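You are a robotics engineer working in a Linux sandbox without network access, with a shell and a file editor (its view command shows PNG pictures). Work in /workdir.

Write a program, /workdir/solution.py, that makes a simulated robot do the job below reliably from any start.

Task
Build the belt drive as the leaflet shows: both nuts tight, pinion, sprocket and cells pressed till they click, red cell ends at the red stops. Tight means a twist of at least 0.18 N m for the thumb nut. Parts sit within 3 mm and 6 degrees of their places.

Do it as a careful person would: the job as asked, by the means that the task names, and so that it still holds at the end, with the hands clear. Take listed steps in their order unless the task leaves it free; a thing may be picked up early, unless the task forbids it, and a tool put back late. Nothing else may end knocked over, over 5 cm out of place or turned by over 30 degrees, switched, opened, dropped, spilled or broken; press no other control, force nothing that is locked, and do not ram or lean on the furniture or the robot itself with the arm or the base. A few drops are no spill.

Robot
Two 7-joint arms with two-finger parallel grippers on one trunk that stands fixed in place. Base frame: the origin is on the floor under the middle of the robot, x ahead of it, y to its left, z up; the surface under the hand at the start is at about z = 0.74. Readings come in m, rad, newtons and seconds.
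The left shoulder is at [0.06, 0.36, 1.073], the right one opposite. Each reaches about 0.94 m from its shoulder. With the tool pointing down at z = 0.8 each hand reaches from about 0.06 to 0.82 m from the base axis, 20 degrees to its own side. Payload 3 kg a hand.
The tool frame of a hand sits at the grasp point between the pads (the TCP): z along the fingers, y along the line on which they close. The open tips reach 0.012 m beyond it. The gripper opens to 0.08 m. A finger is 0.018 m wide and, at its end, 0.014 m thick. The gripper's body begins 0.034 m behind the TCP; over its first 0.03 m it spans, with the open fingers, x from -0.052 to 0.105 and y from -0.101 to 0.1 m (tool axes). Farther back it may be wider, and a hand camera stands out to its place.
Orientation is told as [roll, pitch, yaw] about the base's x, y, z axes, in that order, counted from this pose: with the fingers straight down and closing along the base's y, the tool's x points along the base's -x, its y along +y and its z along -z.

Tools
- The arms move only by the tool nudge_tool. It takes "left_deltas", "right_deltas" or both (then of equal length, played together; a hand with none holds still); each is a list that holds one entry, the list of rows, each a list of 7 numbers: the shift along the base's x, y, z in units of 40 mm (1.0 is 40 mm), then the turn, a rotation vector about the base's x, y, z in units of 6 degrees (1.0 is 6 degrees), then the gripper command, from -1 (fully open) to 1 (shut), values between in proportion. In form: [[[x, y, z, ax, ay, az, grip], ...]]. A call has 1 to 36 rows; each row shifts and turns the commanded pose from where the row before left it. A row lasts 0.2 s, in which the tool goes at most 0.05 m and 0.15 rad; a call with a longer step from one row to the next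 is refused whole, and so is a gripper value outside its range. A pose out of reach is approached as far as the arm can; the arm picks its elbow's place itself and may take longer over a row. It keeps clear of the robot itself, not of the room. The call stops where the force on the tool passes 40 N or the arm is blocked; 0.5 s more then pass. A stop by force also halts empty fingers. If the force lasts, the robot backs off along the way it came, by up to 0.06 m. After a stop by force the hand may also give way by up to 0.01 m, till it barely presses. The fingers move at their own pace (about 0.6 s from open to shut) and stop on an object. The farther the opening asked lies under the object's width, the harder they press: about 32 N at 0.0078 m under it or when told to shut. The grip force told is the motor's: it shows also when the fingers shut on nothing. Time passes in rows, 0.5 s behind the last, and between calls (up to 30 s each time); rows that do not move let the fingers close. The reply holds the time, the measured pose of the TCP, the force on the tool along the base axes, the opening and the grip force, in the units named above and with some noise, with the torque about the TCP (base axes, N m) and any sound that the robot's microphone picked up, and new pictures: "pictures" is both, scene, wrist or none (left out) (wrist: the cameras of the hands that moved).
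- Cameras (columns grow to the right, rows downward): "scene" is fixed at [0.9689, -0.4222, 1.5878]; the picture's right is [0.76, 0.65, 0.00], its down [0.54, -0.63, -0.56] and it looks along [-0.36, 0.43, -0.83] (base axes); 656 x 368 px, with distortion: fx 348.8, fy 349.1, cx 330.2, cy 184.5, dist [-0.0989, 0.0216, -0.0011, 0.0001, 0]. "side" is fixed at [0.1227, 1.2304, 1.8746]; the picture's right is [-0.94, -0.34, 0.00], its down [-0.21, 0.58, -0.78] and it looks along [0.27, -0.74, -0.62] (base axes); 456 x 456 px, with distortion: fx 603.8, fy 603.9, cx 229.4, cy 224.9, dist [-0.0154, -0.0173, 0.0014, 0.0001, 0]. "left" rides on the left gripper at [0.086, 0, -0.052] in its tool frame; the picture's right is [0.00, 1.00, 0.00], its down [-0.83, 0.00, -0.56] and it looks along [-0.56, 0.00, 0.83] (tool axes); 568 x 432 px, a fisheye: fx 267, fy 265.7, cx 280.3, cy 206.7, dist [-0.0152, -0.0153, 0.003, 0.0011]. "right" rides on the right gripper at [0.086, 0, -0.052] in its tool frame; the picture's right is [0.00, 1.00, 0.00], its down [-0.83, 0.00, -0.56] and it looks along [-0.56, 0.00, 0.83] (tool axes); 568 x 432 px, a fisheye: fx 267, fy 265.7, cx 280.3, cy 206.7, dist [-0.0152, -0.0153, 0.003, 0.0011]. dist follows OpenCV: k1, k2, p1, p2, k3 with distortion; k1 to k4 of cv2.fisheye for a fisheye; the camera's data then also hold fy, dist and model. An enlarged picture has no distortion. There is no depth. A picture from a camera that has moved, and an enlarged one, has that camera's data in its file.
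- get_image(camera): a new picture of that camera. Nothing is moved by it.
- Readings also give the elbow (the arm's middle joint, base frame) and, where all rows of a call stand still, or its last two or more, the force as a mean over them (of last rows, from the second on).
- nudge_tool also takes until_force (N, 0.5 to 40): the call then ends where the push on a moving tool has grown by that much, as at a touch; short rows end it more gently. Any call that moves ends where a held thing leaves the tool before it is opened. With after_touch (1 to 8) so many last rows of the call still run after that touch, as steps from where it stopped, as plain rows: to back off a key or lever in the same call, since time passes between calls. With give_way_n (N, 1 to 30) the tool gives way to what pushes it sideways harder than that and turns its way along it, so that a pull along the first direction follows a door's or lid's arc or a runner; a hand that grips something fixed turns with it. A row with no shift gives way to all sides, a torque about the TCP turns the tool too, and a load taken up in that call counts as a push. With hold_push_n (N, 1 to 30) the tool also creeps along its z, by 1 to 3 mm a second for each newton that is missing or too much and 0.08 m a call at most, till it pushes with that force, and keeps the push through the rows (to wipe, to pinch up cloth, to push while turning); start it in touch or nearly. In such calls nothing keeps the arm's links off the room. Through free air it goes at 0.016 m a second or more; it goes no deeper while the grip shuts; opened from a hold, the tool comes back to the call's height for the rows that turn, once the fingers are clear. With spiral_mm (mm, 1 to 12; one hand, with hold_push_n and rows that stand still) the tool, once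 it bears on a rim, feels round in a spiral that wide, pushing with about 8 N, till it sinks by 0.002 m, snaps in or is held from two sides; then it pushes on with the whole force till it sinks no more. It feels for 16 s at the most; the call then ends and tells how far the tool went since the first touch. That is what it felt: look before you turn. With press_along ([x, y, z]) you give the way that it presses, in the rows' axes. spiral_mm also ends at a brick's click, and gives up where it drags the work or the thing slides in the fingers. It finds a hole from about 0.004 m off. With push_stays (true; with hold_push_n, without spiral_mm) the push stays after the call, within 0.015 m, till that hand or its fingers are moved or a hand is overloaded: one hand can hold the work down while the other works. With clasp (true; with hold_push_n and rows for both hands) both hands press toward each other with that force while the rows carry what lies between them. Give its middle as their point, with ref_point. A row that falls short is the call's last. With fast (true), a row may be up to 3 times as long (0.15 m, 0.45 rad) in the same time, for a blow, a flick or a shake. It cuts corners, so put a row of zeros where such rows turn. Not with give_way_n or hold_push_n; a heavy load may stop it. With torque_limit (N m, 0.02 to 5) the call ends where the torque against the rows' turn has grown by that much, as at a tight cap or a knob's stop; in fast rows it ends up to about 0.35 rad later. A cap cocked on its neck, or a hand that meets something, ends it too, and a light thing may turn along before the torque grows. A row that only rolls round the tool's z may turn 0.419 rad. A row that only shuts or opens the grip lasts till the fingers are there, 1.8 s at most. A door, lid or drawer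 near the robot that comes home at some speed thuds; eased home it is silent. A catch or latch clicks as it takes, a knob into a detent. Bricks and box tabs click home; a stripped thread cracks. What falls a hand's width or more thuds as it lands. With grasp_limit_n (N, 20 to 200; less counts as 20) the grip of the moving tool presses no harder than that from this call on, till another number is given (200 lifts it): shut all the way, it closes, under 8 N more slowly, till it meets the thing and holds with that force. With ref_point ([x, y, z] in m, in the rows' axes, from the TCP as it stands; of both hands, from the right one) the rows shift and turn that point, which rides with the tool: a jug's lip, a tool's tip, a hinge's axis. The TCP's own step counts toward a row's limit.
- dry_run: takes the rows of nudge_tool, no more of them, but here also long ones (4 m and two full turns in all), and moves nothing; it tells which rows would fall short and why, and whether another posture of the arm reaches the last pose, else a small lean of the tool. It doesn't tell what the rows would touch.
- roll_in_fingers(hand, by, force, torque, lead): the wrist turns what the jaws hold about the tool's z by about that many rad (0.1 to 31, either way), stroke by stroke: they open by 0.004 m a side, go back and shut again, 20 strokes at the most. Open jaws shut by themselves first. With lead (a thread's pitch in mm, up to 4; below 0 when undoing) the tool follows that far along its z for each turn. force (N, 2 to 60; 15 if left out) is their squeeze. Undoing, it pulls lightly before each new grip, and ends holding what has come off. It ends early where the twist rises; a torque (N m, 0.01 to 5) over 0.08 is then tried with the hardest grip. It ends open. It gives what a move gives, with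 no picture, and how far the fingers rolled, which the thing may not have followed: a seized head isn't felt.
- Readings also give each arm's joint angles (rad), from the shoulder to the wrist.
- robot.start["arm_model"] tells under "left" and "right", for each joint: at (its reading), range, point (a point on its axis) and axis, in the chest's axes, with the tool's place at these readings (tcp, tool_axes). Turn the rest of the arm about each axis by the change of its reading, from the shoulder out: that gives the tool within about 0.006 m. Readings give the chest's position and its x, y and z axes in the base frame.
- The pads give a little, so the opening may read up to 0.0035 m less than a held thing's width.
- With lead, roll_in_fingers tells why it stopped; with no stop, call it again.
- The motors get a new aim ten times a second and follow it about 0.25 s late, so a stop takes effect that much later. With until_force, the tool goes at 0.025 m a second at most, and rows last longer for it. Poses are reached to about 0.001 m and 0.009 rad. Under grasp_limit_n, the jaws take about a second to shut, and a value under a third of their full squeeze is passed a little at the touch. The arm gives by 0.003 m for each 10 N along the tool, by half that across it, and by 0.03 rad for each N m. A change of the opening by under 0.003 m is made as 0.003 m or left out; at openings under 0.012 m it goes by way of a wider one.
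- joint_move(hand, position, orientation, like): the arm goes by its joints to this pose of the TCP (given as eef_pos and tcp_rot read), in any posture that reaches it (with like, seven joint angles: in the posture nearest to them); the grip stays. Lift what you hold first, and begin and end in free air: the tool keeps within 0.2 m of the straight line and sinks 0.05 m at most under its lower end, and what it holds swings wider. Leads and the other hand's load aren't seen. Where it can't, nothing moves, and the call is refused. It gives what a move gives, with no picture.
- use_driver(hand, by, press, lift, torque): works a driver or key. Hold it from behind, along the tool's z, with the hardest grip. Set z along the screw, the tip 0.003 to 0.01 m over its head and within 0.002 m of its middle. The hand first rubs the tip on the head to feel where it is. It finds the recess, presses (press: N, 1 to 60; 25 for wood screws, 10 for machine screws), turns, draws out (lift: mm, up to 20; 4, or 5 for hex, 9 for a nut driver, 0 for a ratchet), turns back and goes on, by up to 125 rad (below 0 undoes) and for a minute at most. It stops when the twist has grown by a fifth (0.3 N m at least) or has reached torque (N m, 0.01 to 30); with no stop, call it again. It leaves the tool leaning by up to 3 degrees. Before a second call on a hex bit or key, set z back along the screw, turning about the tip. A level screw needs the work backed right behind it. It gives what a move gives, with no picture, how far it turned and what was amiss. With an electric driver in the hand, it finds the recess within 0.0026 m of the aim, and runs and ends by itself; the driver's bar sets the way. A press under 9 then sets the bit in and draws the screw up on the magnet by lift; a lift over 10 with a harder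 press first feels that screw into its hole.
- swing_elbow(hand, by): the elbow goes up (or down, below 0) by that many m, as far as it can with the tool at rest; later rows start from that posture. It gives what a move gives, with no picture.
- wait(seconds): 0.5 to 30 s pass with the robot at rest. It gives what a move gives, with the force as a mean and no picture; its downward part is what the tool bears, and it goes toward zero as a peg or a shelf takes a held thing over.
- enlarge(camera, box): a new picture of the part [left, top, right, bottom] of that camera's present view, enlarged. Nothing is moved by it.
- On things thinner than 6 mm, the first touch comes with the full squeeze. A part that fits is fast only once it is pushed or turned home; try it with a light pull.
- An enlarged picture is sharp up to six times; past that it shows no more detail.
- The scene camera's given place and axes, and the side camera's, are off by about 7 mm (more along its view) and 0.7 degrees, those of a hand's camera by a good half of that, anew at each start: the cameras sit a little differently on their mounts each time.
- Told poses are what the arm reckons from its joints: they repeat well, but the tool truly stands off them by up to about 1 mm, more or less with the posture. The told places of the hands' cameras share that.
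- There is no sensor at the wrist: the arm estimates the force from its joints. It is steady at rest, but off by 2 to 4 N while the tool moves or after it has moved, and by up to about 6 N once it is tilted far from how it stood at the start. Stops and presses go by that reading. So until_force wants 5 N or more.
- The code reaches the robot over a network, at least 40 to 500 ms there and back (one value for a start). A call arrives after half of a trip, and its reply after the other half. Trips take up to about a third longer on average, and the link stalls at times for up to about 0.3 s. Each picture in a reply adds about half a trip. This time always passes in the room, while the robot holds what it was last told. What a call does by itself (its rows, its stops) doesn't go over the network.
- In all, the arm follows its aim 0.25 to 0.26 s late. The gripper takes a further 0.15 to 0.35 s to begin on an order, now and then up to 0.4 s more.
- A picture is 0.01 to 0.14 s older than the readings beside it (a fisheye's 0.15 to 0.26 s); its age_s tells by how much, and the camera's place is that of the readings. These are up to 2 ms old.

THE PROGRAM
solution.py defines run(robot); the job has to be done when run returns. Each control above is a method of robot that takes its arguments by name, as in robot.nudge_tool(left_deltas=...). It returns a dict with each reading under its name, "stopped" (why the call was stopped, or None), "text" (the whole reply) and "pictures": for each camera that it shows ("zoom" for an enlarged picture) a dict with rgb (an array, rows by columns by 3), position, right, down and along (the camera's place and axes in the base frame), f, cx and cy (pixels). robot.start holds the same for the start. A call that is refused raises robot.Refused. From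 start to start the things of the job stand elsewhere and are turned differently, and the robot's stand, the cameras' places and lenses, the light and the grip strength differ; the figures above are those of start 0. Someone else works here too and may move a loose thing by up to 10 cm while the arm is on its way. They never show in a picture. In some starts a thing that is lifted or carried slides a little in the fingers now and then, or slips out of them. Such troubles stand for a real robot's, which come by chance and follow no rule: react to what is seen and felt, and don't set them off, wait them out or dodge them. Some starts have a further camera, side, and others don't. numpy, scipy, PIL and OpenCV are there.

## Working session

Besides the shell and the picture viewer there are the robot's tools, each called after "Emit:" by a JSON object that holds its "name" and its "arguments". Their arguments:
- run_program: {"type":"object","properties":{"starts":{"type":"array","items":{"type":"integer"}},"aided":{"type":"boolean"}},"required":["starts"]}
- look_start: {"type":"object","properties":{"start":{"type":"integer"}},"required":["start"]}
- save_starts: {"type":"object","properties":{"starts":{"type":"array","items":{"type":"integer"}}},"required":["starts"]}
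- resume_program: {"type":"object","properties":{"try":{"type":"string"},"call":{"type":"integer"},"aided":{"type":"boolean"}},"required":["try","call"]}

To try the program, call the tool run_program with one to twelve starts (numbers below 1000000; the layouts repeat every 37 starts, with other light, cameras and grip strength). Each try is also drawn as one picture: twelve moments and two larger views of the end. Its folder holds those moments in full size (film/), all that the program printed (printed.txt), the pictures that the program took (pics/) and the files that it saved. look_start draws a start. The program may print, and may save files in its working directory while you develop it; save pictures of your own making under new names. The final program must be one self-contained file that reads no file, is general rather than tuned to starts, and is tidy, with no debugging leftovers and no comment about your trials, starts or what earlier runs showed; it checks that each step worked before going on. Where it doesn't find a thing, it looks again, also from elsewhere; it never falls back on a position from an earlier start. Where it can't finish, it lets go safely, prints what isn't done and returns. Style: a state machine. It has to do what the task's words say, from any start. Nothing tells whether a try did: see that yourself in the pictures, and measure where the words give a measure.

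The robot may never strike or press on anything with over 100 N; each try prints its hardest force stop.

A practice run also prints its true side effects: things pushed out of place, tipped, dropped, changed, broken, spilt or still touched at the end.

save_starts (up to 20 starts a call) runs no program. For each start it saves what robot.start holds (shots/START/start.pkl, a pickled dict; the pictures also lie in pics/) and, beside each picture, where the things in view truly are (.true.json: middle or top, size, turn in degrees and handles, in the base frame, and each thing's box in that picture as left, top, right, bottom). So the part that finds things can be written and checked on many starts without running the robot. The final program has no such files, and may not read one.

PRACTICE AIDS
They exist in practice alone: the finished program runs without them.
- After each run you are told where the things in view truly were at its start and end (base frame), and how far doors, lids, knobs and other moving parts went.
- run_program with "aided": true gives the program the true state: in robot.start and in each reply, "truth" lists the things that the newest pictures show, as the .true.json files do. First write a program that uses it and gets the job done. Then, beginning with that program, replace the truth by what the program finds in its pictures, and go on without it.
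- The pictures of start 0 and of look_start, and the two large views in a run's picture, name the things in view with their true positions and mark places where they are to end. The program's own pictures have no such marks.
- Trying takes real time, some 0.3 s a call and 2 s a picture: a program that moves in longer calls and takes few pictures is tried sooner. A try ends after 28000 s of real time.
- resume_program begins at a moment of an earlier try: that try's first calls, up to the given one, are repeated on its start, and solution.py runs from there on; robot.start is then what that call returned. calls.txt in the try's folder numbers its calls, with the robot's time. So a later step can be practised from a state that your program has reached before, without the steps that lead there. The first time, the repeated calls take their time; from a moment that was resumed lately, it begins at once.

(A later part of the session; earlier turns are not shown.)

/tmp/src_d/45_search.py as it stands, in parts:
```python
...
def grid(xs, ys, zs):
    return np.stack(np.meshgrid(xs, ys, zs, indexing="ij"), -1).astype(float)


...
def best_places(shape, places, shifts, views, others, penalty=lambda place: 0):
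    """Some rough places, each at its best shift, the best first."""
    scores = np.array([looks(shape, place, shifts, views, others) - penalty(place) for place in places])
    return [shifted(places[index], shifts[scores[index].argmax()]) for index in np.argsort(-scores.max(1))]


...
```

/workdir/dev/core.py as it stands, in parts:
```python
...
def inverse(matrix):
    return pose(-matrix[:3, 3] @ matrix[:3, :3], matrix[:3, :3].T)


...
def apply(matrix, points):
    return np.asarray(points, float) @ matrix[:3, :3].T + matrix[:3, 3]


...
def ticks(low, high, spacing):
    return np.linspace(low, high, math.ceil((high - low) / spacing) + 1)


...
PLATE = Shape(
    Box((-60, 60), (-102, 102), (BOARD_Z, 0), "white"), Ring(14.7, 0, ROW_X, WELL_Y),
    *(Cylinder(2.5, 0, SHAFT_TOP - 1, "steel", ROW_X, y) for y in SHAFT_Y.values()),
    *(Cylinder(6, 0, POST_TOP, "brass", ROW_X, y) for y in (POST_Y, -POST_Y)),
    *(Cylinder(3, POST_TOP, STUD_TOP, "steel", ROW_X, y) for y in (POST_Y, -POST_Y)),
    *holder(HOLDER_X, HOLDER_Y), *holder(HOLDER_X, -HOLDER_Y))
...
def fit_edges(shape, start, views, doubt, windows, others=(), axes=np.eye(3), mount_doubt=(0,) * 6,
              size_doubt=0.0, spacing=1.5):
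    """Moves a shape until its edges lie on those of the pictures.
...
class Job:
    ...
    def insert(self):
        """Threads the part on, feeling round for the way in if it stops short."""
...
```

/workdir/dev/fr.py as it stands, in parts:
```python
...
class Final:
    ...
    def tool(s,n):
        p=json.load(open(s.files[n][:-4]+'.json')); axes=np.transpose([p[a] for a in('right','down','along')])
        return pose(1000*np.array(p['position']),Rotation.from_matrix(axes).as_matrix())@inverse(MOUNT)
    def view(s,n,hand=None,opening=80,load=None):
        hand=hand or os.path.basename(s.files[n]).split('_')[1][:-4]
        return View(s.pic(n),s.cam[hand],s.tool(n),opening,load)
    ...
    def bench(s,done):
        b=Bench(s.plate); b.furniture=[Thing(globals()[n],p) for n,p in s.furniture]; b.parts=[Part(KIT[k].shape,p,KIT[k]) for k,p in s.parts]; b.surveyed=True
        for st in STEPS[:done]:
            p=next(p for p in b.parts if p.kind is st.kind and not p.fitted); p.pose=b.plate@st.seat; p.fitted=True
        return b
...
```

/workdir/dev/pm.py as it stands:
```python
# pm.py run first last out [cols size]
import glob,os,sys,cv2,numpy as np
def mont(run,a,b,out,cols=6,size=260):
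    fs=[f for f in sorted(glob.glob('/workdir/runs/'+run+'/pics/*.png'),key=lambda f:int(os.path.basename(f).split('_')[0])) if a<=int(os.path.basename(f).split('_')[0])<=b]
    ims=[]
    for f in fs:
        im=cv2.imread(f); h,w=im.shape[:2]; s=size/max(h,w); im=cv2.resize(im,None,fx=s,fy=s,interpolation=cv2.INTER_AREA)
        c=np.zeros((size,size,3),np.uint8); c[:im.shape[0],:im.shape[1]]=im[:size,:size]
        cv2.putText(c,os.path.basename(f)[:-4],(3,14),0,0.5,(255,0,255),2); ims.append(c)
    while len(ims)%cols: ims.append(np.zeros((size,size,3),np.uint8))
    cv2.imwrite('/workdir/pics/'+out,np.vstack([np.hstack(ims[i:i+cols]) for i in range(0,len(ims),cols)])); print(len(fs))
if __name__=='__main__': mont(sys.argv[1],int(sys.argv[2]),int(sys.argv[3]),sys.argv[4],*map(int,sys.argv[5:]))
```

```bash
cd /workdir; cat runs/035_start289/printed.txt | head -30; wc -l runs/035_start289/calls.txt; grep -n -i "stop" runs/035_start289/calls.txt | head -40 | cut -c1-260; echo; cat runs/035_start293/printed.txt | head -12; tail -12 runs/035_start293/calls.txt | cut -c1-330; ls runs/035_start293; cat dev/fr.py
```

```text
Done: press the first cell in.
Done: press the second cell in.
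Trouble in 'aim': the right arm was stopped: stopped in row 15 (right hand): the held thing left the tool; the commanded pose is now the measured one.
Done: set the motor in its well.
Done: press the pinion on.
Done: put the white bush on.
Done: put the yellow bush on.
The blue bush is not on its seat.
Done: put the blue bush on.
Trouble in 'insert': the white gear does not go on.
Trouble in 'insert': the white gear does not go on.
The white gear is not on its seat.
The white gear is not on its seat.
Trouble in 'insert': the white gear does not go on.
Trouble in 'insert': the white gear does not go on.
Trouble in 'insert': the white gear does not go on.
Trouble in 'insert': the white gear does not go on.
Trouble in 'insert': the white gear does not go on.
Trouble in 'insert': the white gear does not go on.
Trouble in 'insert': the white gear does not go on.
Done: put the white gear on.
Trouble in 'insert': the yellow gear does not go on.
Trouble in 'insert': the yellow gear does not go on.
Trouble in 'insert': the yellow gear does not go on.
The yellow gear is not on its seat.
Trouble in 'insert': the yellow gear does not go on.
Trouble in 'insert': the yellow gear does not go on.
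Trouble in 'insert': the yellow gear does not go on.
Trouble in 'insert': the yellow gear does not go on.
Trouble in 'insert': the yellow gear does not go on.
1328 runs/035_start289/calls.txt

Done: press the first cell in.
Done: press the second cell in.
Trouble in 'aim': the left arm was stopped: stopped in row 5 (left hand): the held thing left the tool; the commanded pose is now the measured one.
The motor is not on its seat.
Trouble in 'inspect': the left arm did not reach its goal.
Trouble in 'inspect': the left arm did not reach its goal.
Trouble in 'recover': the left arm did not reach its goal.
Trouble in 'recover': the left arm did not reach its goal.
Trouble in 'recover': the left arm did not reach its goal.
Trouble in 'recover': the left arm did not reach its goal.
Trouble in 'recover': the left arm did not reach its goal.
Trouble in 'recover': the left arm did not reach its goal.
324 630.7 s nudge_tool
325 631.8 s nudge_tool
326 633.2 s nudge_tool
327 634.5 s nudge_tool
328 635.7 s nudge_tool
329 637.0 s nudge_tool
330 638.1 s nudge_tool
331 639.4 s nudge_tool
332 640.7 s nudge_tool
333 642.0 s nudge_tool
334 643.3 s nudge_tool
335 648.9 s nudge_tool
calls.txt
film
film.png
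pics
printed.txt
solution.py
"""views of a try of the final build, rebuilt from its saved pictures"""
import glob,json,os,pickle
from replay import *
np.set_printoptions(precision=2,suppress=True,linewidth=160)
MOUNT=Run('027_start222').job(0).arms[0].camera.mount.copy()
class Final:
    def __init__(s,run):
        s.dir='/workdir/runs/'+run
        s.files={int(os.path.basename(f).split('_')[0]):f for f in glob.glob(s.dir+'/pics/*.png') if not os.path.basename(f).startswith('000')}
        s.nums=sorted(s.files)
        s.cam={h:Camera(MOUNT.copy(),guess_board_colour(s.pic(n))) for h,n in(('left',1),('right',2))}
        try: s.cam,s.plate,s.furniture,s.parts=pickle.load(open(f'/tmp/fr_{run}.pkl','rb'))
        except Exception:
            s.survey(); pickle.dump((s.cam,s.plate,s.furniture,s.parts),open(f'/tmp/fr_{run}.pkl','wb'))
    def pic(s,n):
        p=json.load(open(s.files[n][:-4]+'.json')); p['rgb']=cv2.imread(s.files[n])[:,:,::-1].copy(); return p
    def tool(s,n):
        p=json.load(open(s.files[n][:-4]+'.json')); axes=np.transpose([p[a] for a in('right','down','along')])
        return pose(1000*np.array(p['position']),Rotation.from_matrix(axes).as_matrix())@inverse(MOUNT)
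    def view(s,n,hand=None,opening=80,load=None):
        hand=hand or os.path.basename(s.files[n]).split('_')[1][:-4]
        return View(s.pic(n),s.cam[hand],s.tool(n),opening,load)
    def survey(s):
        n=s.nums[2:]; b=Bench(rough_plate([s.view(k) for k in n[:2]])); views={}; plates=[]
        for h,part in(('left',n[2:12]),('right',n[12:22])):
            views[h]=[s.view(k) for k in part[:5]]
            fit=calibrate(s.cam[h],b.plate,[s.view(k,h) for k in part[5:]]); b.plate=fit.pose; b.learn_colour(s.cam[h],views[h]); plates.append(fit.pose)
        d=inverse(plates[0])@plates[1]; b.plate=plates[0]@pose(d[:3,3]/2,turn(rotation_vector(d[:3,:3])/2))
        b.find_furniture([v for h in views for v in views[h][1:3]]); b.find_parts([v for h in views for v in views[h]])
        s.plate=b.plate; s.furniture=[(('LEAFLET' if t.shape is LEAFLET else 'BASKET'),t.pose) for t in b.furniture]
        s.parts=[(KIT.index(p.kind),p.pose) for p in b.parts]
    def bench(s,done):
        b=Bench(s.plate); b.furniture=[Thing(globals()[n],p) for n,p in s.furniture]; b.parts=[Part(KIT[k].shape,p,KIT[k]) for k,p in s.parts]; b.surveyed=True
        for st in STEPS[:done]:
            p=next(p for p in b.parts if p.kind is st.kind and not p.fitted); p.pose=b.plate@st.seat; p.fitted=True
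        return b
if __name__=='__main__':
    for r in('028_start253','028_start234','028_start255'):
        f=Final(r); print(r,f.plate[:3,3],len(f.parts),[(n,p[:3,3]) for n,p in f.furniture])
    f=Final('028_start253')
    for n in f.nums:
        if 280<n<400: t=f.tool(n); print(n,os.path.basename(f.files[n]),t[:3,3],t[:3,2])
def dd(a,b,kind=None):
    m=kind.shape.middle if kind else np.zeros(3)
    return 'd%s ang %.1f'%(F_(apply(b,m)-apply(a,m)),angle_between(a[:3,2],b[:3,2])/DEG)
```

View /workdir/runs/035_start293/film.png

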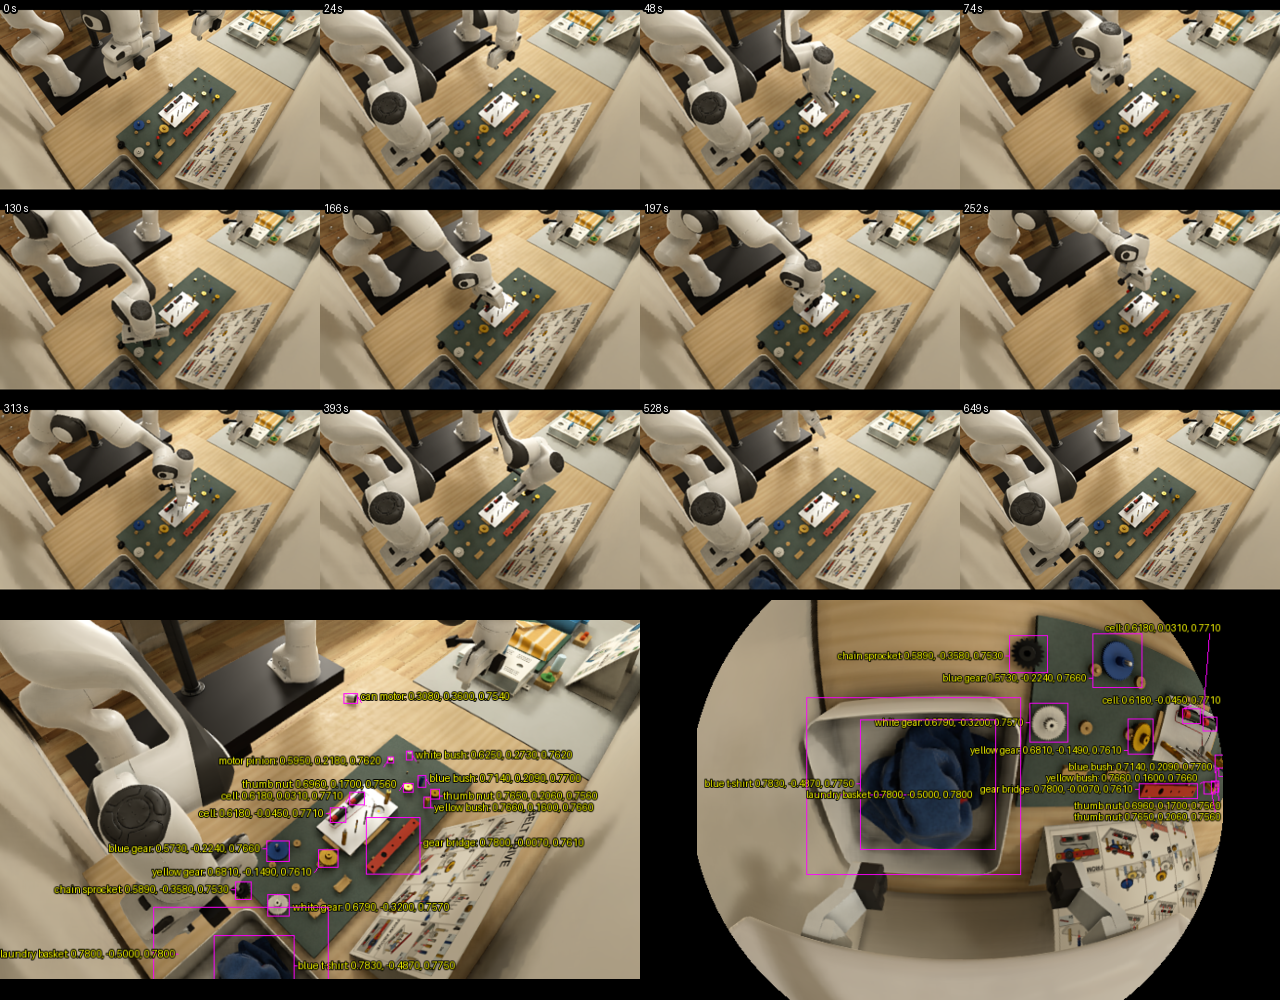

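View /workdir/runs/035_start289/film.png

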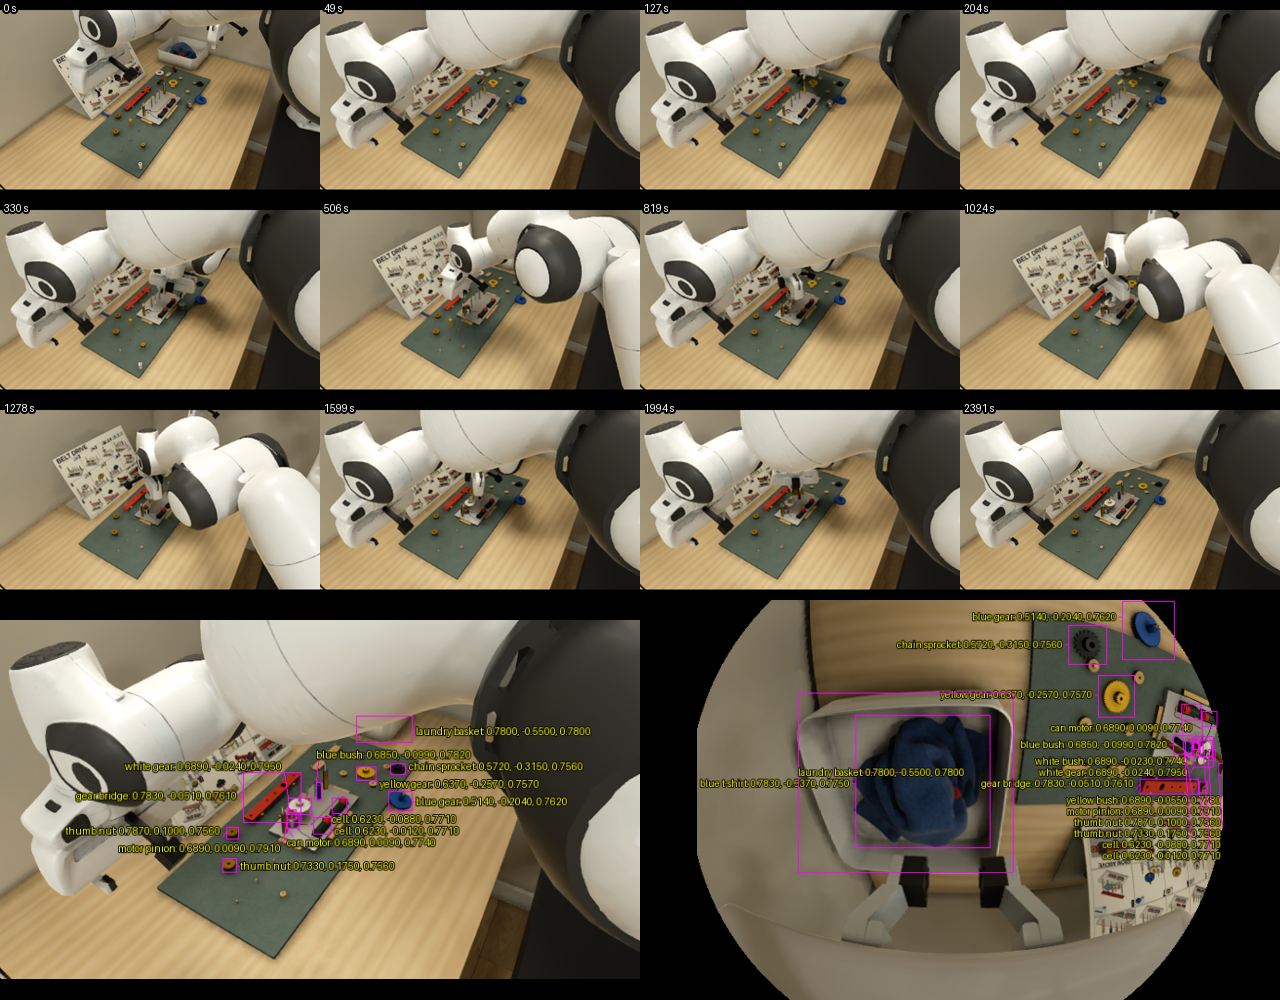

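```bash
cd /workdir; cat src/60_plan.py; cat src/40_fit.py
```

```text
# ------------------------------------------------------------------------------ planning

SPARE_OPENING, BACK_OFF = 8, 20
HANDING_COST, STAGING_COST, PUSHING_COST = 10, 12, 20
SPINS = np.array([pose(rotation=turn(Z * angle * DEG)) for angle in np.arange(0, 360, 7.5)])


@dataclass(frozen=True, eq=False)
class Grasp:
    """The tool's pose in the part's frame, the width between the pads, and the lean in degrees.

    The lean is infinite for a part that is held by its ends.  With a skew, the closing pads
    first turn the lying part by that much about the vertical.
    """
    tool: np.ndarray
    width: float
    lean: float
    cost: float = 0.0
    skew: float = 0.0

    @property
    def opening(self):
        if math.isinf(self.lean):
            return self.width + SPARE_OPENING + 2 * bool(self.skew)
        return (self.width + 18 * abs(math.sin(self.skew))) / math.cos(self.skew) + SPARE_OPENING

    def fits(self, opening):
        """Whether shut fingers stand as far apart as they do on the part."""
        return -4 < opening - self.width < 3


def pinch(contact, attitude):
    return pose(contact, attitude @ POINTING_DOWN) @ pose(-PAD_CENTRE * Z)


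# The pinion is so small that two hands can share it only tip to tip, each taking a half.
GIVING_PINION = Grasp(pinch(0.5 * Z, turn(X * math.pi)), PINION.width, 180)
TAKING_PINION = Grasp(pinch((PINION.length - 0.5) * Z, turn(Z * 90 * DEG)), PINION.width, 0)


def dip(lean, room):
    """How far leaning fingers are drawn back, so that their corners clear what lies under them."""
    return max(0.0, (12 - PAD_CENTRE) * abs(math.cos(lean * DEG)) + 9 * abs(math.sin(lean * DEG)) - room + 1.5)


def bridge_grasps():
    for y, yaw, lean, roll in itertools.product((0, 47, -47, 88, -88), (90, -90), range(-50, 51, 10), (0, 6, -6)):
        attitude = turn(Y * roll * DEG) @ turn(Z * yaw * DEG) @ turn(Y * lean * DEG)
        contact = (0, y, BRIDGE.heights[0] + dip(lean, 7))
        yield Grasp(pinch(contact, attitude), BRIDGE.width, lean, (y / 70) ** 2 + abs(roll) / 4)


def standing_grasps(kind, upright):
    most = 60 if kind.disc else 170
    for (rank, height), lean, back in itertools.product(enumerate(kind.heights), range(-most, most + 1, 10), (0, 3.5)):
        if upright or kind.reversible:
            contact = height + max(back, dip(lean, height - kind.disc))
        else:
            contact = height - max(back, dip(lean, kind.length - height))
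        yield Grasp(pinch(contact * Z, turn(Y * lean * DEG)), kind.width, lean, 0.5 * rank + 2 * back)


def lying_grasps(kind):
    slender = kind.length > 2 * kind.width
    skews = (0, 20, -20, 32, -32, 40, -40, 48, -48) if slender else (0,)
    leans = (*range(-170, 171, 10), 45, -45, 135, -135)
    for (rank, height), lean, back, skew in itertools.product(enumerate(kind.heights), leans, (0, 2.5), skews):
        if not (skew and (back or abs(height - kind.length / 2) > 1)):
            contact = (np.sign(lean) * max(back, dip(lean - 90, kind.width / 2)), 0, height)
            cost = 0.5 * rank + back + abs(skew) / 8
            yield Grasp(pinch(contact, turn(Y * lean * DEG)), kind.width, lean, cost, skew * DEG)
    if slender:
        slants = ((0, 0), (4, 0), (-4, 0), (0, 14), (0, -14), (0, 26), (0, -26))
        for back, (aside, skew), yaw in itertools.product((3, 6), slants, (90, -90)):
            tool = pinch((back, aside, kind.length / 2), turn(Y * 90 * DEG) @ turn(Z * yaw * DEG))
            yield Grasp(tool, kind.length, math.inf, (back + abs(aside)) / 2 + abs(skew) / 6, skew * DEG)


def rim_grasps(kind):
    """Grasps for a part that lies upside down, by its widest portion."""
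    rim = max(kind.shape.solids, key=lambda solid: solid.radius)
    height = (rim.bottom + rim.top) / 2
    for lean, back in itertools.product(range(140, 221, 10), (0, 2)):
        contact = height - back - dip(lean, kind.length - height)
        yield Grasp(pinch(contact * Z, turn(Y * lean * DEG)), 2 * rim.radius - 0.5, lean, back + abs(lean - 180) / 20)


def off_centre(grasps):
    """The grasps, and as a last resort each with the part toward an edge of the pads."""
    for grasp in grasps:
        yield grasp
        for aside in (-6, 6) if grasp.cost < 3 and not grasp.skew else ():
            yield replace(grasp, tool=grasp.tool @ pose(aside * X), cost=grasp.cost + 9)


def grasps(kind, place):
    upward = place[2, 2]
    if kind is BRIDGE:
        return bridge_grasps()
    if kind in HEADED and upward < -0.3:
        return off_centre(rim_grasps(kind))
    if kind.disc or abs(upward) > 0.75:
        return off_centre(standing_grasps(kind, upward > -0.3))
    return lying_grasps(kind)


def upside_down(kind, grasp):
    """Whether a part that is held like this has to change hands."""
    return kind in HEADED and grasp.tool[2, 2] > 0.65


def same_places(kind, place, flips=False):
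    """All frames in which a part looks as it does at this place, the first with its y level."""
    if kind is BRIDGE:
        return place[None]
    up = place[2, :3]
    frames = place @ pose(rotation=turn(Z * math.atan2(up[1], up[0]) * (abs(up[2]) < 0.9999))) @ SPINS
    if flips and kind.reversible:
        return np.concatenate([frames, frames @ pose(kind.length * Z, turn(X * math.pi))])
    return frames


def backed_off(tools, distance=BACK_OFF):
    return tools @ pose(-distance * Z)


def near(tools, tool, distance, angle):
    return ((np.linalg.norm(tools[..., :3, 3] - tool[:3, 3], axis=-1) < distance)
            & ((tools[..., :3, :3] * tool[:3, :3]).sum((-1, -2)) > 1 + 2 * math.cos(angle)))


def avoidance(poses, spoiled):
    """The cost of being near poses that were already tried in vain."""
    return sum(8.0 * near(poses, tried, 8, 20 * DEG) for tried in spoiled)


@dataclass
class Choice:
    """A pose of the tool, how far above it the hand has to stop, and what it costs."""
    tool: np.ndarray = None
    lift: float = 0.0
    cost: float = math.inf


def choose(arm, relief, tools, grasp, costs=0.0, drop=0.0):
    """The best of some tool poses at which the fingers can close or open on a part, and back off."""
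    def needed_lift(some, berth):
        return np.max([np.zeros(len(some)), -relief.clearance(some, grasp.opening, berth),
                       -relief.clearance(some, grasp.width, berth),
                       -relief.clearance(backed_off(some), grasp.opening, berth)], axis=0)

    costs = costs + arm.strain(tools)
    order = np.argsort(costs)[:np.isfinite(costs).sum()]
    order = order[relief.gaps(tools[order], finger_points(round(grasp.opening)), TIGHT[0]) > -drop]
    best = Choice()
    for batch in map(list, itertools.batched(order, 8)):
        if costs[batch[0]] >= best.cost:
            break
        for berth, extra in ((TIGHT, 5.0), (FAIR, 1.5), (ROOMY, 0.0)):
            lift = needed_lift(tools[batch], berth)
            cost = np.where(lift > drop, np.inf, costs[batch] + extra + lift / 30)
            index = cost.argmin()
            if cost[index] < best.cost:
                best = Choice(tools[batch[index]], float(lift[index]), float(cost[index]))
            if np.isinf(cost[index]):
                break
    return best


def choose_seat(arm, relief, step, seat, grasp):
    """How the hand can bring a part that it holds like this to its seat."""
    if abs(grasp.lean) > step.lean + 2 or (step.kind is NUT and math.hypot(*grasp.tool[:2, 3]) > 1.5):
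        return Choice()
    tools = same_places(step.kind, shifted(seat, step.rest * Z)) @ grasp.tool
    costs = 1.0 * ~near(tools, arm.pose, math.inf, 5 * DEG) if arm.load else 0.0
    return choose(arm, relief, tools, replace(grasp, skew=0), costs, step.drop)


def free_spots(arm, bench, relief):
    """A few clear, flat spots near the arm for setting a part down."""
    spots = apply(bench.plate, grid(np.arange(-240, 80, 20), arm.side * np.arange(0, 330, 20), [0]).reshape(-1, 3))
    spots[:, 2] = bench.floor(spots)
    spots = spots[np.argsort(np.linalg.norm(spots - apply(bench.plate, (-110, 170 * arm.side, 0)), axis=1))]
    disc, chosen = np.c_[28 * sunflower(60), np.zeros(60)], []
    for spot in spots:
        clear = relief.gaps(pose(spot)[None], disc, 12)[0] > -1 and np.ptp(bench.floor(spot + 1.4 * disc)) < 1
        if clear and all(np.linalg.norm(spot - other) > 70 for other in chosen):
            chosen.append(spot)
    return chosen[:3]


def choose_stage(arm, relief, kind, spots, grasp, slant=0.0):
    """How the hand can set a part down to take it anew: so that it will right itself, or else lying.

    With a slant, one side of the part comes down first.
    """
    tilts = [] if kind is CELL else [(0, 0)]
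    if kind not in (CELL, BRIDGE):
        tipping = math.atan2(kind.shape.solids[0].radius, kind.length / 2)
        tilts += [(share * tipping, 4 * abs(share)) for share in (0.3, -0.3, 0.55, -0.55)]
    if kind is not BRIDGE:
        tilts += [(side * 90 * DEG, 3 if kind is CELL else 3 + STAGING_COST) for side in (-1, 1)]
    places, costs = [], []
    for spot, (tilt, cost) in itertools.product(spots, tilts):
        attitude = turn(Y * (tilt + slant))
        offsets = (kind.shape.points - kind.shape.middle) @ attitude.T
        place = pose(-offsets[:, 2].min() * Z, attitude) @ pose(-kind.shape.middle)
        places.append(pose(spot) @ SPINS[::3] @ place)
        costs += [cost] * len(SPINS[::3])
    if not places:
        return Choice()
    tools = np.concatenate(places) @ grasp.tool
    return choose(arm, relief, tools, replace(grasp, skew=0), np.array(costs), drop=4.0 if slant else 1.0)


def opposite(held, grasp):
    """The two poses, in the frame of a hand that holds a part, at which the other hand can take it."""
    closing = math.atan2(held[1, 1], held[1, 0])
    return np.array([held @ pose(rotation=turn(Z * (closing + half))) @ grasp.tool for half in (0, math.pi)])


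def choose_meeting(bench, giver, taker, grasp):
    """Where a hand best holds a part out level, in front of the board, for the other hand to take."""
    spot = (bench.plate[0, 3] - 170, 0, bench.plate[2, 3] + 160)
    tools = pose(spot, turn(X * giver.side * 90 * DEG)) @ SPINS @ inverse(giver.load.pose)
    others = tools[:, None] @ opposite(giver.load.pose, grasp)
    rolls = giver.posture(tools)[2] ** 2 + (taker.posture(others)[2] ** 2).min(1)
    return tools[(giver.strain(tools, math.pi) + rolls).argmin()]


@dataclass
class Plan:
    part: Part = None
    arm: Arm = None
    grasp: Grasp = Grasp(None, 0, 0)
    pick: np.ndarray = None
    cost: float = math.inf
    push: np.ndarray = None


def plan_pick(arms, bench, part, step, spoiled=()):
    """The best way to pick a part up: for its seat if that can be done, else for setting it down anew."""
    relief, frames, best = bench.relief(but=part), same_places(part.kind, part.pose, flips=True), Plan(part)
    for arm in arms:
        spots, here = free_spots(arm, bench, relief), arm.pose
        far_side = 1.5 * (arm.side * apply(inverse(bench.plate), part.middle)[1] < -20)
        for grasp in sorted(grasps(part.kind, part.pose), key=lambda grasp: grasp.cost + abs(grasp.lean) / 100):
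            if grasp.cost + far_side >= best.cost:
                continue
            tools = turned_about(part.middle, turn(Z * grasp.skew)) @ frames @ grasp.tool
            costs = grasp.cost + far_side + 1.0 * ~near(tools, here, 110, 10 * DEG) + avoidance(tools, spoiled)
            if (costs + arm.strain(tools)).min() >= best.cost:
                continue
            pick = choose(arm, relief, tools, grasp, costs)
            if pick.cost >= best.cost:
                continue
            cost = pick.cost + choose_seat(arm, relief, step, bench.plate @ step.seat, grasp).cost
            if upside_down(part.kind, grasp):
                cost = pick.cost + HANDING_COST
            if pick.cost + STAGING_COST < min(cost, best.cost):
                cost = min(cost, pick.cost + STAGING_COST + choose_stage(arm, relief, part.kind, spots, grasp).cost)
            if cost < best.cost:
                best = Plan(part, arm, grasp, pick.tool, cost)
    return best


@functools.cache
def pushing_poses(opening):
    """Poses for a push along x, with the toe of a finger (of both, if shut) at the origin; and their costs."""
    tools, costs, tips = [], [], finger_points(opening)
    rolls = range(-45, 46, 3) if opening else range(-21, 22, 3)
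    for yaw, lean, roll in itertools.product(range(0, 360, 10), range(-40, 41, 8), rolls):
        attitude = turn(Z * yaw * DEG) @ turn(X * roll * DEG) @ turn(Y * lean * DEG) @ POINTING_DOWN
        for pusher in [tips[side * tips[:, 1] > 0] for side in (-1, 1) if side * roll < 7] if opening else [tips]:
            points = pusher @ attitude.T
            toe = points[points[:, 2] < points[:, 2].min() + 6]
            tools.append(pose(-np.array([toe[:, 0].max(), toe[:, 1].mean(), toe[:, 2].min()]), attitude))
            costs.append(3 * abs(math.sin(2 * yaw * DEG)) + 8 * max(0, -attitude[0, 2]) + 40 / (np.ptp(toe[:, 1]) + 1))
    return np.array(tools), np.array(costs)


def pushing_frame(part, way):
    """A frame under a part's middle with its x along the way of a push."""
    return pose((*part.middle[:2], part.points[:, 2].min() + 1), turn(Z * math.atan2(way[1], way[0])))


def pushes(arm, part, frame, relief):
    """The ways in which a finger can come down behind a part, the best first: cost, tool and opening."""
    alone, found = Relief([part], -math.inf), []
    breadth = np.ptp(apply(inverse(frame), part.points)[:, 1])
    asides = (0, 9, -9, 18, -18) if breadth > 35 and abs(part.pose[2, 2]) < 0.5 else (0,)
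    for opening in (0, FULL_OPENING):
        poses, costs = pushing_poses(opening)
        inside = shifted(frame, 35 * unit(arm.shoulder - frame[:3, 3]))
        poses, costs = (some[arm.strain(inside @ poses) < 10] for some in (poses, costs))
        for aside, behind in itertools.product(asides, (8, 14, 22, 30)):
            tools = frame @ pose((-behind, aside, 0)) @ poses
            total = costs + arm.strain(tools) + behind / 20 + abs(aside) / 8
            best = np.argsort(total)[:(total < 30).sum()]
            best = best[relief.gaps(tools[best], BODY_POINTS[::50], FAIR[1]) > -8][:200]
            tools, total = tools[best], total[best]
            tools[:, 2, 3] += 1 - relief.clearance(tools, opening, FAIR)
            bites = -alone.gaps(pose(behind * frame[:3, 0]) @ tools, finger_points(opening), 1)
            found += [(cost + max(10 - bite, 0), tool, opening)
                      for cost, tool, bite in zip(total, tools, bites) if bite > 3]
    return sorted(found, key=lambda option: option[0])


def pushing_ways(bench, part):
    """Directions for a push, each with its cost: along the bench's edges, and by the axis of a lying part."""
    lying = abs(part.pose[2, 2]) < 0.5
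    heading = unit(part.pose[:3, 2] * (1, 1, 0)) if lying else bench.plate[:3, 0]
    ways = [(turn(Z * eighth * 45 * DEG) @ heading, 2.0 * lying * (eighth % 2)) for eighth in range(8)]
    edges = [turn(Z * quarter * 90 * DEG) @ bench.plate[:3, 0] for quarter in range(4)]
    return ways + [(edge, 1.0) for edge in edges if max(edge @ way for way, _ in ways) < math.cos(6 * DEG)]


def plan_push(arms, bench, part, step, spoiled):
    """The best way to push a cramped part to where it can be taken, or at least toward the open."""
    everything, others, best = bench.relief(), bench.relief(but=part), Plan(part)
    in_its_way = bench.relief(but=part, below=part.points[:, 2].max())
    start, middle, core = part.pose, part.middle, 0.75 * part.shape.points + 0.25 * part.shape.middle
    for (way, extra), arm in itertools.product(pushing_ways(bench, part), arms):
        frame, inward = pushing_frame(part, way), bench.open_side(middle) @ way
        if inward < -0.5 or in_its_way.gaps(shifted(start, 6 * way)[None], core, 1)[0] < -1.5:
            continue
        options = pushes(arm, part, frame, everything)
        for distance in (6, 15, 35, 60):
            strokes = np.array([pose(shift * way) for shift in ticks(5, distance + 5, 6)])
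            while options and (np.isinf(arm.strain(strokes[-1] @ options[0][1]))
                               or others.clearance(strokes @ options[0][1], options[0][2], FAIR).min() < 0):
                options.pop(0)
            if not options or in_its_way.gaps(strokes[:-1] @ start, core, 1).min() < -1.5:
                break
            cost, tool, opening = options[0]
            cost = PUSHING_COST + cost / 2 + extra + 3 * (distance < 10) + avoidance(frame, spoiled)
            cost += (0.35 - inward) * distance / 20
            after = math.inf
            if cost < best.cost and bench.floor(middle + (distance + 8) * way) == bench.floor(middle):
                part.pose = shifted(start, distance * way)
                after = plan_pick(arms, bench, part, step).cost
                part.pose = start
            cost += min(after, 36) / 3 + (20 if inward < 0.35 and after > PUSHING_COST + 10 * inward else 0)
            if cost < best.cost:
                best = Plan(part, arm, Grasp(None, opening, 0), tool, cost, strokes[-1, :3, 3])
    return best


# ------------------------------------------------------------------- fitting by edges

def nearest_edges(view, pixels, normals, window, ramp):
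    """Looks along each normal for the nearest strong edge; gives its offset and its contrast.

    A row of teeth is averaged along its length and so becomes one edge, `ramp` pixels soft.
    """
    fine = max(0.5, window / 7)
    step = np.maximum(fine, ramp / 2.5)[:, None]
    steps = np.arange(-13, 14)
    tangents = normals[:, ::-1] * (-1, 1)
    line = pixels[:, None] + (step * steps)[..., None] * normals[:, None]
    image = blurred(view, 2.0 ** round(math.log2(0.8 * fine)))
    breadth = np.maximum(2.5 * fine, 1.3 * ramp)[:, None]
    profile = np.mean([sample(image, line + (k * breadth * tangents)[:, None]) for k in np.linspace(-1, 1, 7)], axis=0)
    rise = profile[:, 4:] + profile[:, 3:-1] - profile[:, 1:-3] - profile[:, :-4]
    contrast = np.linalg.norm(rise, axis=2) / 2 * np.sqrt(120 / (profile[:, 2:-2].mean(2) + 30))
    before, here, after = contrast[:, :-2], contrast[:, 1:-1], contrast[:, 2:]
    offsets = step * steps[3:-3]
    nearness = np.exp(-0.5 * (offsets / np.maximum(0.6 * window, ramp)[:, None]) ** 2)
    merit = np.minimum(here, 45) * nearness * ((here >= before) & (here > after))
    best = (np.arange(len(pixels)), merit.argmax(1))
    bend = np.minimum(before[best] - 2 * here[best] + after[best], -1e-6)
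    offset = offsets[best] + step[:, 0] * np.clip((before[best] - after[best]) / (2 * bend), -0.5, 0.5)
    return offset, here[best] * (merit[best] > 0)


@dataclass
class Fit:
    pose: np.ndarray
    support: float
    correction: np.ndarray


def fit_edges(shape, start, views, doubt, windows, others=(), axes=np.eye(3), mount_doubt=(0,) * 6,
              size_doubt=0.0, spacing=1.5):
    """Moves a shape until its edges lie on those of the pictures.

    `doubt` tells how far the shape may be shifted along and turned about `axes`, and
    `mount_doubt` the same for the camera on its mount.  `windows` are the distances, in
    millimetres, within which edges are sought in each round.  The support of the result is
    the share of the visible outline that lies on an edge.
    """
    spread = np.array([*doubt, *mount_doubt, size_doubt], float)
    free = np.flatnonzero(spread)
    pivot = apply(start, shape.middle)

    def placed(state):
        rotation = turn(axes @ state[3:6])
        return pose(pivot + axes @ state[:3] + rotation @ (start[:3, 3] - pivot), rotation @ start[:3, :3])

    def mount(state):
        return pose(state[6:9], turn(state[9:12]))

    def projected(view, state, points):
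        grown = shape.middle + (points - shape.middle) * (1 + state[12])
        return view.lens(apply(inverse(view.pose @ mount(state)) @ placed(state), grown))

    state, support = np.zeros(13), 0.0
    for window in windows:
        rows = []
        for view in views:
            place = placed(state)
            scale = view.pixels_per_mm(apply(place, shape.middle))
            points, tangents, teeth = shape.outline(apply(inverse(place), view.eye), max(spacing, 3 / scale))
            seen = view.sees(apply(place, points), others)
            if seen.sum() < 6:
                continue
            points, tangents, teeth = points[seen], tangents[seen], teeth[seen]
            pixels = projected(view, state, points)
            normals = unit(projected(view, state, points + 0.05 * tangents) - pixels)[:, ::-1] * (-1, 1)
            reach = max(window * scale, 1.5)
            offset, contrast = nearest_edges(view, pixels, normals, reach, 1.2 * teeth * scale)
            slopes = [((projected(view, state + 1e-4 * np.eye(13)[k], points) - pixels) * normals).sum(1) / 1e-4
                      for k in free]
            noise = np.sqrt(0.3 ** 2 + (0.1 * scale) ** 2 + (0.3 * teeth * scale) ** 2)
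            rows.append(np.column_stack([offset, contrast, noise, np.hypot(noise, 0.25 * reach), *slopes]))
        if not rows:
            return Fit(start, 0.0, pose())
        table = np.vstack(rows)
        offset, contrast, noise, tolerance = table[:, :4].T
        slopes, trust, change = table[:, 4:], np.clip((contrast - 5) / 15, 0, 1), np.zeros(len(free))
        for _ in range(5):
            weight = 0.3 * trust / (1 + ((offset - slopes @ change) / tolerance) ** 2) / noise ** 2
            normal = slopes.T @ (slopes * weight[:, None]) + np.diag(spread[free] ** -2.0)
            change = np.linalg.solve(normal, slopes.T @ (weight * offset) - state[free] / spread[free] ** 2)
        state[free] += change
        support = float(np.mean(trust * (abs(offset - slopes @ change) < 2.5 * noise)))
    return Fit(placed(state), support, mount(state))
```

```bash
cd /workdir; grep -c joint_move runs/035_start293/calls.txt; grep joint_move runs/035_start293/calls.txt | tail -3; sed -n '/^def looks/,/^def settle/p' src/45_search.py | head -70; cat dev/ed.py; nproc
cat > dev/pl.py <<'E'
import sys,time
from fr import *
from multiprocessing import Pool
def job(a):
    run,done,lo,hi=a
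    f=Final(run); b=f.bench(done); out=[]
    b.parts=[p for p in b.parts if p.fitted]
    for n in f.nums:
        if not(lo<=n<hi) or 'zoom' not in f.files[n]: continue
        t=f.tool(n)
        loc=apply(inverse(b.plate),t[:3,3])
        if abs(loc[0])>70 or abs(loc[1])>130: continue
        best=None
        for h in('left','right'):
            v=[f.view(n,h,20)]
            fit=fit_edges(PLATE,b.plate,v,(1.5,1.5,0,0,0,0.006),(3,2,1,0.7,0.7),b.parts)
            shifts=grid(ticks(-15,15,3),ticks(-15,15,3),[0]).reshape(-1,3)
            st=best_places(PLATE,[b.plate],shifts,v,b.parts)[0]
            w=fit_edges(PLATE,st,v,(4,4,0,0,0,0.02),(4,3,2,1,0.7,0.7),b.parts)
            r=(max(fit.support,w.support),'%s %d %s loc%s narrow %.2f %s wide %.2f %s'%(run[-3:],n,h,loc.round(),fit.support,(fit.pose-b.plate)[:2,3].round(1),w.support,(w.pose-b.plate)[:2,3].round(1)))
            best=max(best,r) if best else r
        out.append(best[1])
    return out
if __name__=='__main__':
    Final('035_start289')
    with Pool(4) as p:
        for o in p.map(job,[('035_start289',6,a,a+50) for a in range(330,630,50)]): print('\n'.join(o))
E
cd dev; time timeout 150 python3 pl.py
```

```text
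3
203 407.9 s joint_move
234 502.5 s joint_move
242 519.0 s joint_move
def looks(shape, place, shifts, views, others):
    """How much the pictures look like the shape, from 0 to 1, at each of some small shifts of its place."""
    total, sight = np.zeros(len(shifts)), 0.0
    middle = apply(place, shape.middle)
    for view in views:
        channels, pixels, weights, share = template(shape, place, view, others)
        if share > 0.2:
            moves = view.feature_index(view.project(middle + shifts) - view.project(middle))
            index = channels * view.features[0].size + view.feature_index(pixels)
            total += share * (view.features.take(index + moves[:, None], mode="clip") @ weights)
            sight += share
    return total / max(sight, 0.6)


def best_places(shape, places, shifts, views, others, penalty=lambda place: 0):
    """Some rough places, each at its best shift, the best first."""
    scores = np.array([looks(shape, place, shifts, views, others) - penalty(place) for place in places])
    return [shifted(places[index], shifts[scores[index].argmax()]) for index in np.argsort(-scores.max(1))]


def attitudes(kind):
    """The ways in which a part may stand, lean or lie."""
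    if kind is BRIDGE:
        return [turn(Z * bearing) for bearing in np.arange(0, math.tau, 4 * DEG)]
    tilts = [tilt * DEG for tilt in (0, 15, 30, 55, 75, 90, 105, 125, 155, 180) if tilt <= 90 or not kind.reversible]
    return [turn(Z * bearing) @ turn(Y * tilt) for tilt in tilts for bearing in np.linspace(
        0, math.tau, max(1, round(math.tau * math.sin(tilt) * kind.shape.reach / 8)), endpoint=False)]


def resting(kind, attitude, spot):
    """The place of a part with its coloured portion over the spot and its lowest point level with it."""
    offsets = (kind.shape.points - kind.badge.middle) @ attitude.T
    return pose(spot - offsets[:, 2].min() * Z - attitude @ kind.badge.middle, attitude)


@dataclass
class Sighting:
    pose: np.ndarray
    score: float


def judge(kind, fit, views, others):
    """How well a fitted part agrees with the pictures, from 0 to 1."""
    return Sighting(fit.pose, 0.6 * looks(kind.shape, fit.pose, np.zeros((1, 3)), views, others)[0] + 0.4 * fit.support)


def settle(kind, start, views, others, doubt=4.0, may_lean=True):
def sub(f,a,b):
    f='/workdir/src/'+f; import glob; f=glob.glob(f+'*')[0]
    s=open(f).read(); assert s.count(a)==1,(f,a,s.count(a)); open(f,'w').write(s.replace(a,b))
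2
289 334 left loc[ 26.  80. 122.] narrow 0.87 [-0.4  0.3] wide 0.87 [-0.4  0.3]
289 336 right loc[ 26.  80. 122.] narrow 0.00 [0. 0.] wide 0.00 [-15. -15.]
289 339 left loc[ 27.  26. 102.] narrow 0.90 [-0.5  0.4] wide 0.90 [-0.5  0.4]
289 341 left loc[ 27.  26. 102.] narrow 0.72 [-1.4  0.3] wide 0.00 [-15. -15.]
289 357 left loc[25. 26. 56.] narrow 0.98 [-0.3  0.1] wide 0.16 [-12.3 -19. ]
289 360 left loc[24. 26. 56.] narrow 0.75 [-1.  -0.4] wide 0.22 [-20.5 -14.5]
289 375 left loc[-22.  21. 131.] narrow 0.78 [-0.7 -0.2] wide 0.78 [-0.7 -0.2]
289 377 left loc[-22.  21. 131.] narrow 0.74 [-0.7 -0. ] wide 0.08 [-15.1 -11.3]
289 380 left loc[ 25.  -6. 111.] narrow 0.63 [-0.8 -0.3] wide 0.63 [-0.8 -0.3]
289 382 left loc[ 25.  -6. 111.] narrow 0.74 [-0.9 -0.4] wide 0.11 [-12.4 -11.6]
289 400 left loc[25. -7. 64.] narrow 0.74 [-1.1 -0.4] wide 0.31 [-11.7 -12.4]
289 403 left loc[26. -6. 65.] narrow 0.95 [-0.5  0.2] wide 0.20 [-19.1  -9.3]
289 422 left loc[-21. -10. 151.] narrow 0.65 [-0.4  1.7] wide 0.65 [-0.4  1.7]
289 424 right loc[-21. -10. 151.] narrow 0.00 [0. 0.] wide 0.00 [-15. -15.]
289 427 left loc[ 28. -32. 114.] narrow 0.77 [-0.   1.3] wide 0.77 [-0.   1.3]
289 429 left loc[ 28. -32. 114.] narrow 0.50 [-0.8 -0.9] wide 0.36 [ -9.5 -14.4]
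289 453 right loc[ 25. -42.  73.] narrow 0.29 [2.  3.2] wide 0.18 [-20.4 -16.9]
289 456 left loc[ 25. -42.  71.] narrow 0.37 [ 0.6 -1.8] wide 0.13 [-17.  -10.3]
289 467 right loc[ 32. -34.  74.] narrow 0.58 [5.1 3.4] wide 0.16 [-19.2 -17.4]
289 470 right loc[ 31. -35.  73.] narrow 0.26 [-2.3  1.6] wide 0.28 [-15.3 -17.5]
289 487 right loc[ 27. -41. 120.] narrow 0.24 [1.4 0.9] wide 0.72 [4.6 7.1]
289 489 left loc[ 27. -41. 120.] narrow 0.31 [-0.5  2.5] wide 0.17 [-14.2 -13.4]
289 506 left loc[ 27. -42.  72.] narrow 0.53 [3.2 1.3] wide 0.17 [-14.5 -14.1]
289 510 left loc[ 26. -41.  73.] narrow 0.45 [ 1.4 -0.6] wide 0.16 [-15.6 -15.6]
289 530 right loc[28. 27. 98.] narrow 0.25 [0.4 0.9] wide 0.73 [5.2 7.4]
289 532 left loc[28. 27. 98.] narrow 0.35 [2.2 3.5] wide 0.24 [-16.5 -17.3]
289 547 right loc[ 70.  -7. 117.] narrow 0.17 [0.9 0.1] wide 0.67 [5.  6.8]
289 549 right loc[ 70.  -7. 117.] narrow 0.80 [5.  6.8] wide 0.38 [-21.4 -21.6]
289 552 right loc[27. 27. 98.] narrow 0.23 [2.7 1.4] wide 0.69 [5.3 7. ]
289 554 left loc[27. 27. 98.] narrow 0.31 [1.2 2.6] wide 0.29 [-12.7 -14.6]
289 575 right loc[27. 27. 98.] narrow 0.23 [0.8 0.7] wide 0.47 [5.6 3.8]
289 577 left loc[28. 27. 98.] narrow 0.31 [1.9 3. ] wide 0.29 [-12.3 -14.2]
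289 593 left loc[28. 27. 74.] narrow 0.21 [0.9 0.3] wide 0.25 [-14.5 -14.6]
289 596 right loc[26. 26. 73.] narrow 0.18 [-0.9  1.3] wide 0.19 [-11.1 -15.9]
289 606 right loc[-30.  54.  94.] narrow 0.31 [ 1.2 -0.4] wide 0.17 [-17.4 -14.4]
289 609 right loc[17. 26. 73.] narrow 0.25 [ 1.6 -0.2] wide 0.35 [1.5 3. ]
289 623 left loc[-26.  45. 118.] narrow 0.18 [ 0.1 -0.5] wide 0.55 [3.5 7. ]
289 625 right loc[-26.  45. 118.] narrow 0.20 [-0.1 -0.5] wide 0.09 [-14.3  -4.4]
289 628 left loc[23. 24. 98.] narrow 0.20 [ 1.4 -0.1] wide 0.51 [3.4 7. ]
real	1m20.018s
user	1m33.059s
sys	0m0.810s
```

```bash
cd /workdir; sed -n '404,458p' runs/035_start289/calls.txt | tr '\n' ';'; cd dev; python3 pm.py 035_start289 405 471 s289.png; cat > /tmp/t.py <<'E'
import sys; sys.path.insert(0,'/workdir/dev')
from fr import *
f=Final('035_start289')
for n in f.nums:
    if 404<n<490: t=f.tool(n); print(n,apply(inverse(f.plate),t[:3,3]).round(1),t[:3,2],t[:3,1])
E
python3 /tmp/t.py; ls -t /workdir/pics | head -2
```

```text
404 678.0 s nudge_tool;405 681.7 s nudge_tool;406 682.6 s nudge_tool;407 683.9 s wait;408 684.1 s enlarge;409 688.9 s nudge_tool;410 690.1 s wait;411 690.4 s enlarge;412 698.6 s nudge_tool;413 698.8 s get_image;414 700.6 s nudge_tool;415 700.9 s get_image;416 702.9 s nudge_tool;417 703.1 s get_image;418 712.9 s nudge_tool;419 716.7 s nudge_tool;420 717.9 s wait;421 718.1 s enlarge;422 722.9 s nudge_tool;423 724.1 s wait;424 724.4 s enlarge;425 726.5 s nudge_tool;426 728.0 s nudge_tool;427 732.5 s nudge_tool;428 733.4 s nudge_tool;429 734.4 s nudge_tool;430 736.7 s nudge_tool;431 738.0 s nudge_tool;432 739.7 s nudge_tool;433 742.1 s nudge_tool;434 743.4 s wait;435 743.5 s enlarge;436 744.9 s wait;437 745.1 s enlarge;438 746.7 s nudge_tool;439 747.9 s wait;440 748.1 s enlarge;441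 749.5 s wait;442 749.7 s enlarge;443 752.3 s nudge_tool;444 753.4 s nudge_tool;445 754.3 s nudge_tool;446 755.2 s nudge_tool;447 756.1 s nudge_tool;448 757.0 s nudge_tool;449 758.2 s nudge_tool;450 759.1 s nudge_tool;451 760.0 s nudge_tool;452 762.9 s nudge_tool;453 765.8 s nudge_tool;454 767.1 s nudge_tool;455 768.9 s nudge_tool;456 770.2 s nudge_tool;457 771.9 s nudge_tool;458 773.1 s wait;13
406 [151.8 173.9  20.6] [ 0.01  0.01 -1.  ] [-0.    1.    0.01]
409 [152.2 173.4  42.3] [ 0.  0. -1.] [1. 0. 0.]
422 [-20.6 -10.1 151.4] [-0.33 -0.8  -0.5 ] [ 0.92 -0.38  0.  ]
424 [-20.6 -10.2 151.4] [-0.33 -0.8  -0.5 ] [ 0.92 -0.38  0.  ]
427 [ 28.2 -31.8 113.8] [-0.33 -0.8  -0.5 ] [ 0.93 -0.38  0.  ]
429 [ 28.2 -31.8 113.8] [-0.33 -0.8  -0.5 ] [ 0.93 -0.38  0.  ]
453 [ 24.7 -41.6  72.7] [ 0. -0. -1.] [ 0.71 -0.71  0.  ]
456 [ 25.1 -42.2  71.4] [ 0.   -0.01 -1.  ] [-0.71 -0.71  0.  ]
459 [-14.4 -43.6 168.8] [ 0. -0. -1.] [-0.  1. -0.]
461 [ 52.1  40.2 139.5] [-0.21  0.   -0.98] [0.01 1.   0.  ]
463 [-13.1 -65.5 138.3] [-0.21  0.   -0.98] [-0.  1.  0.]
467 [ 31.8 -34.1  74.2] [-0. -0. -1.] [-0.71  0.71 -0.  ]
470 [ 31.1 -35.   73.2] [ 0.01  0.   -1.  ] [0.7  0.71 0.01]
482 [ 74.2 -68.7 139.6] [-0.    0.01 -1.  ] [-0.87  0.5   0.  ]
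484 [ 74.2 -68.8 139.6] [-0.    0.01 -1.  ] [-0.87  0.5   0.  ]
487 [ 27.2 -41.3 119.7] [-0.   -0.01 -1.  ] [-0.87  0.49  0.  ]
489 [ 27.3 -41.3 119.7] [-0.   -0.01 -1.  ] [-0.87  0.49  0.  ]
s289.png
a.png
```

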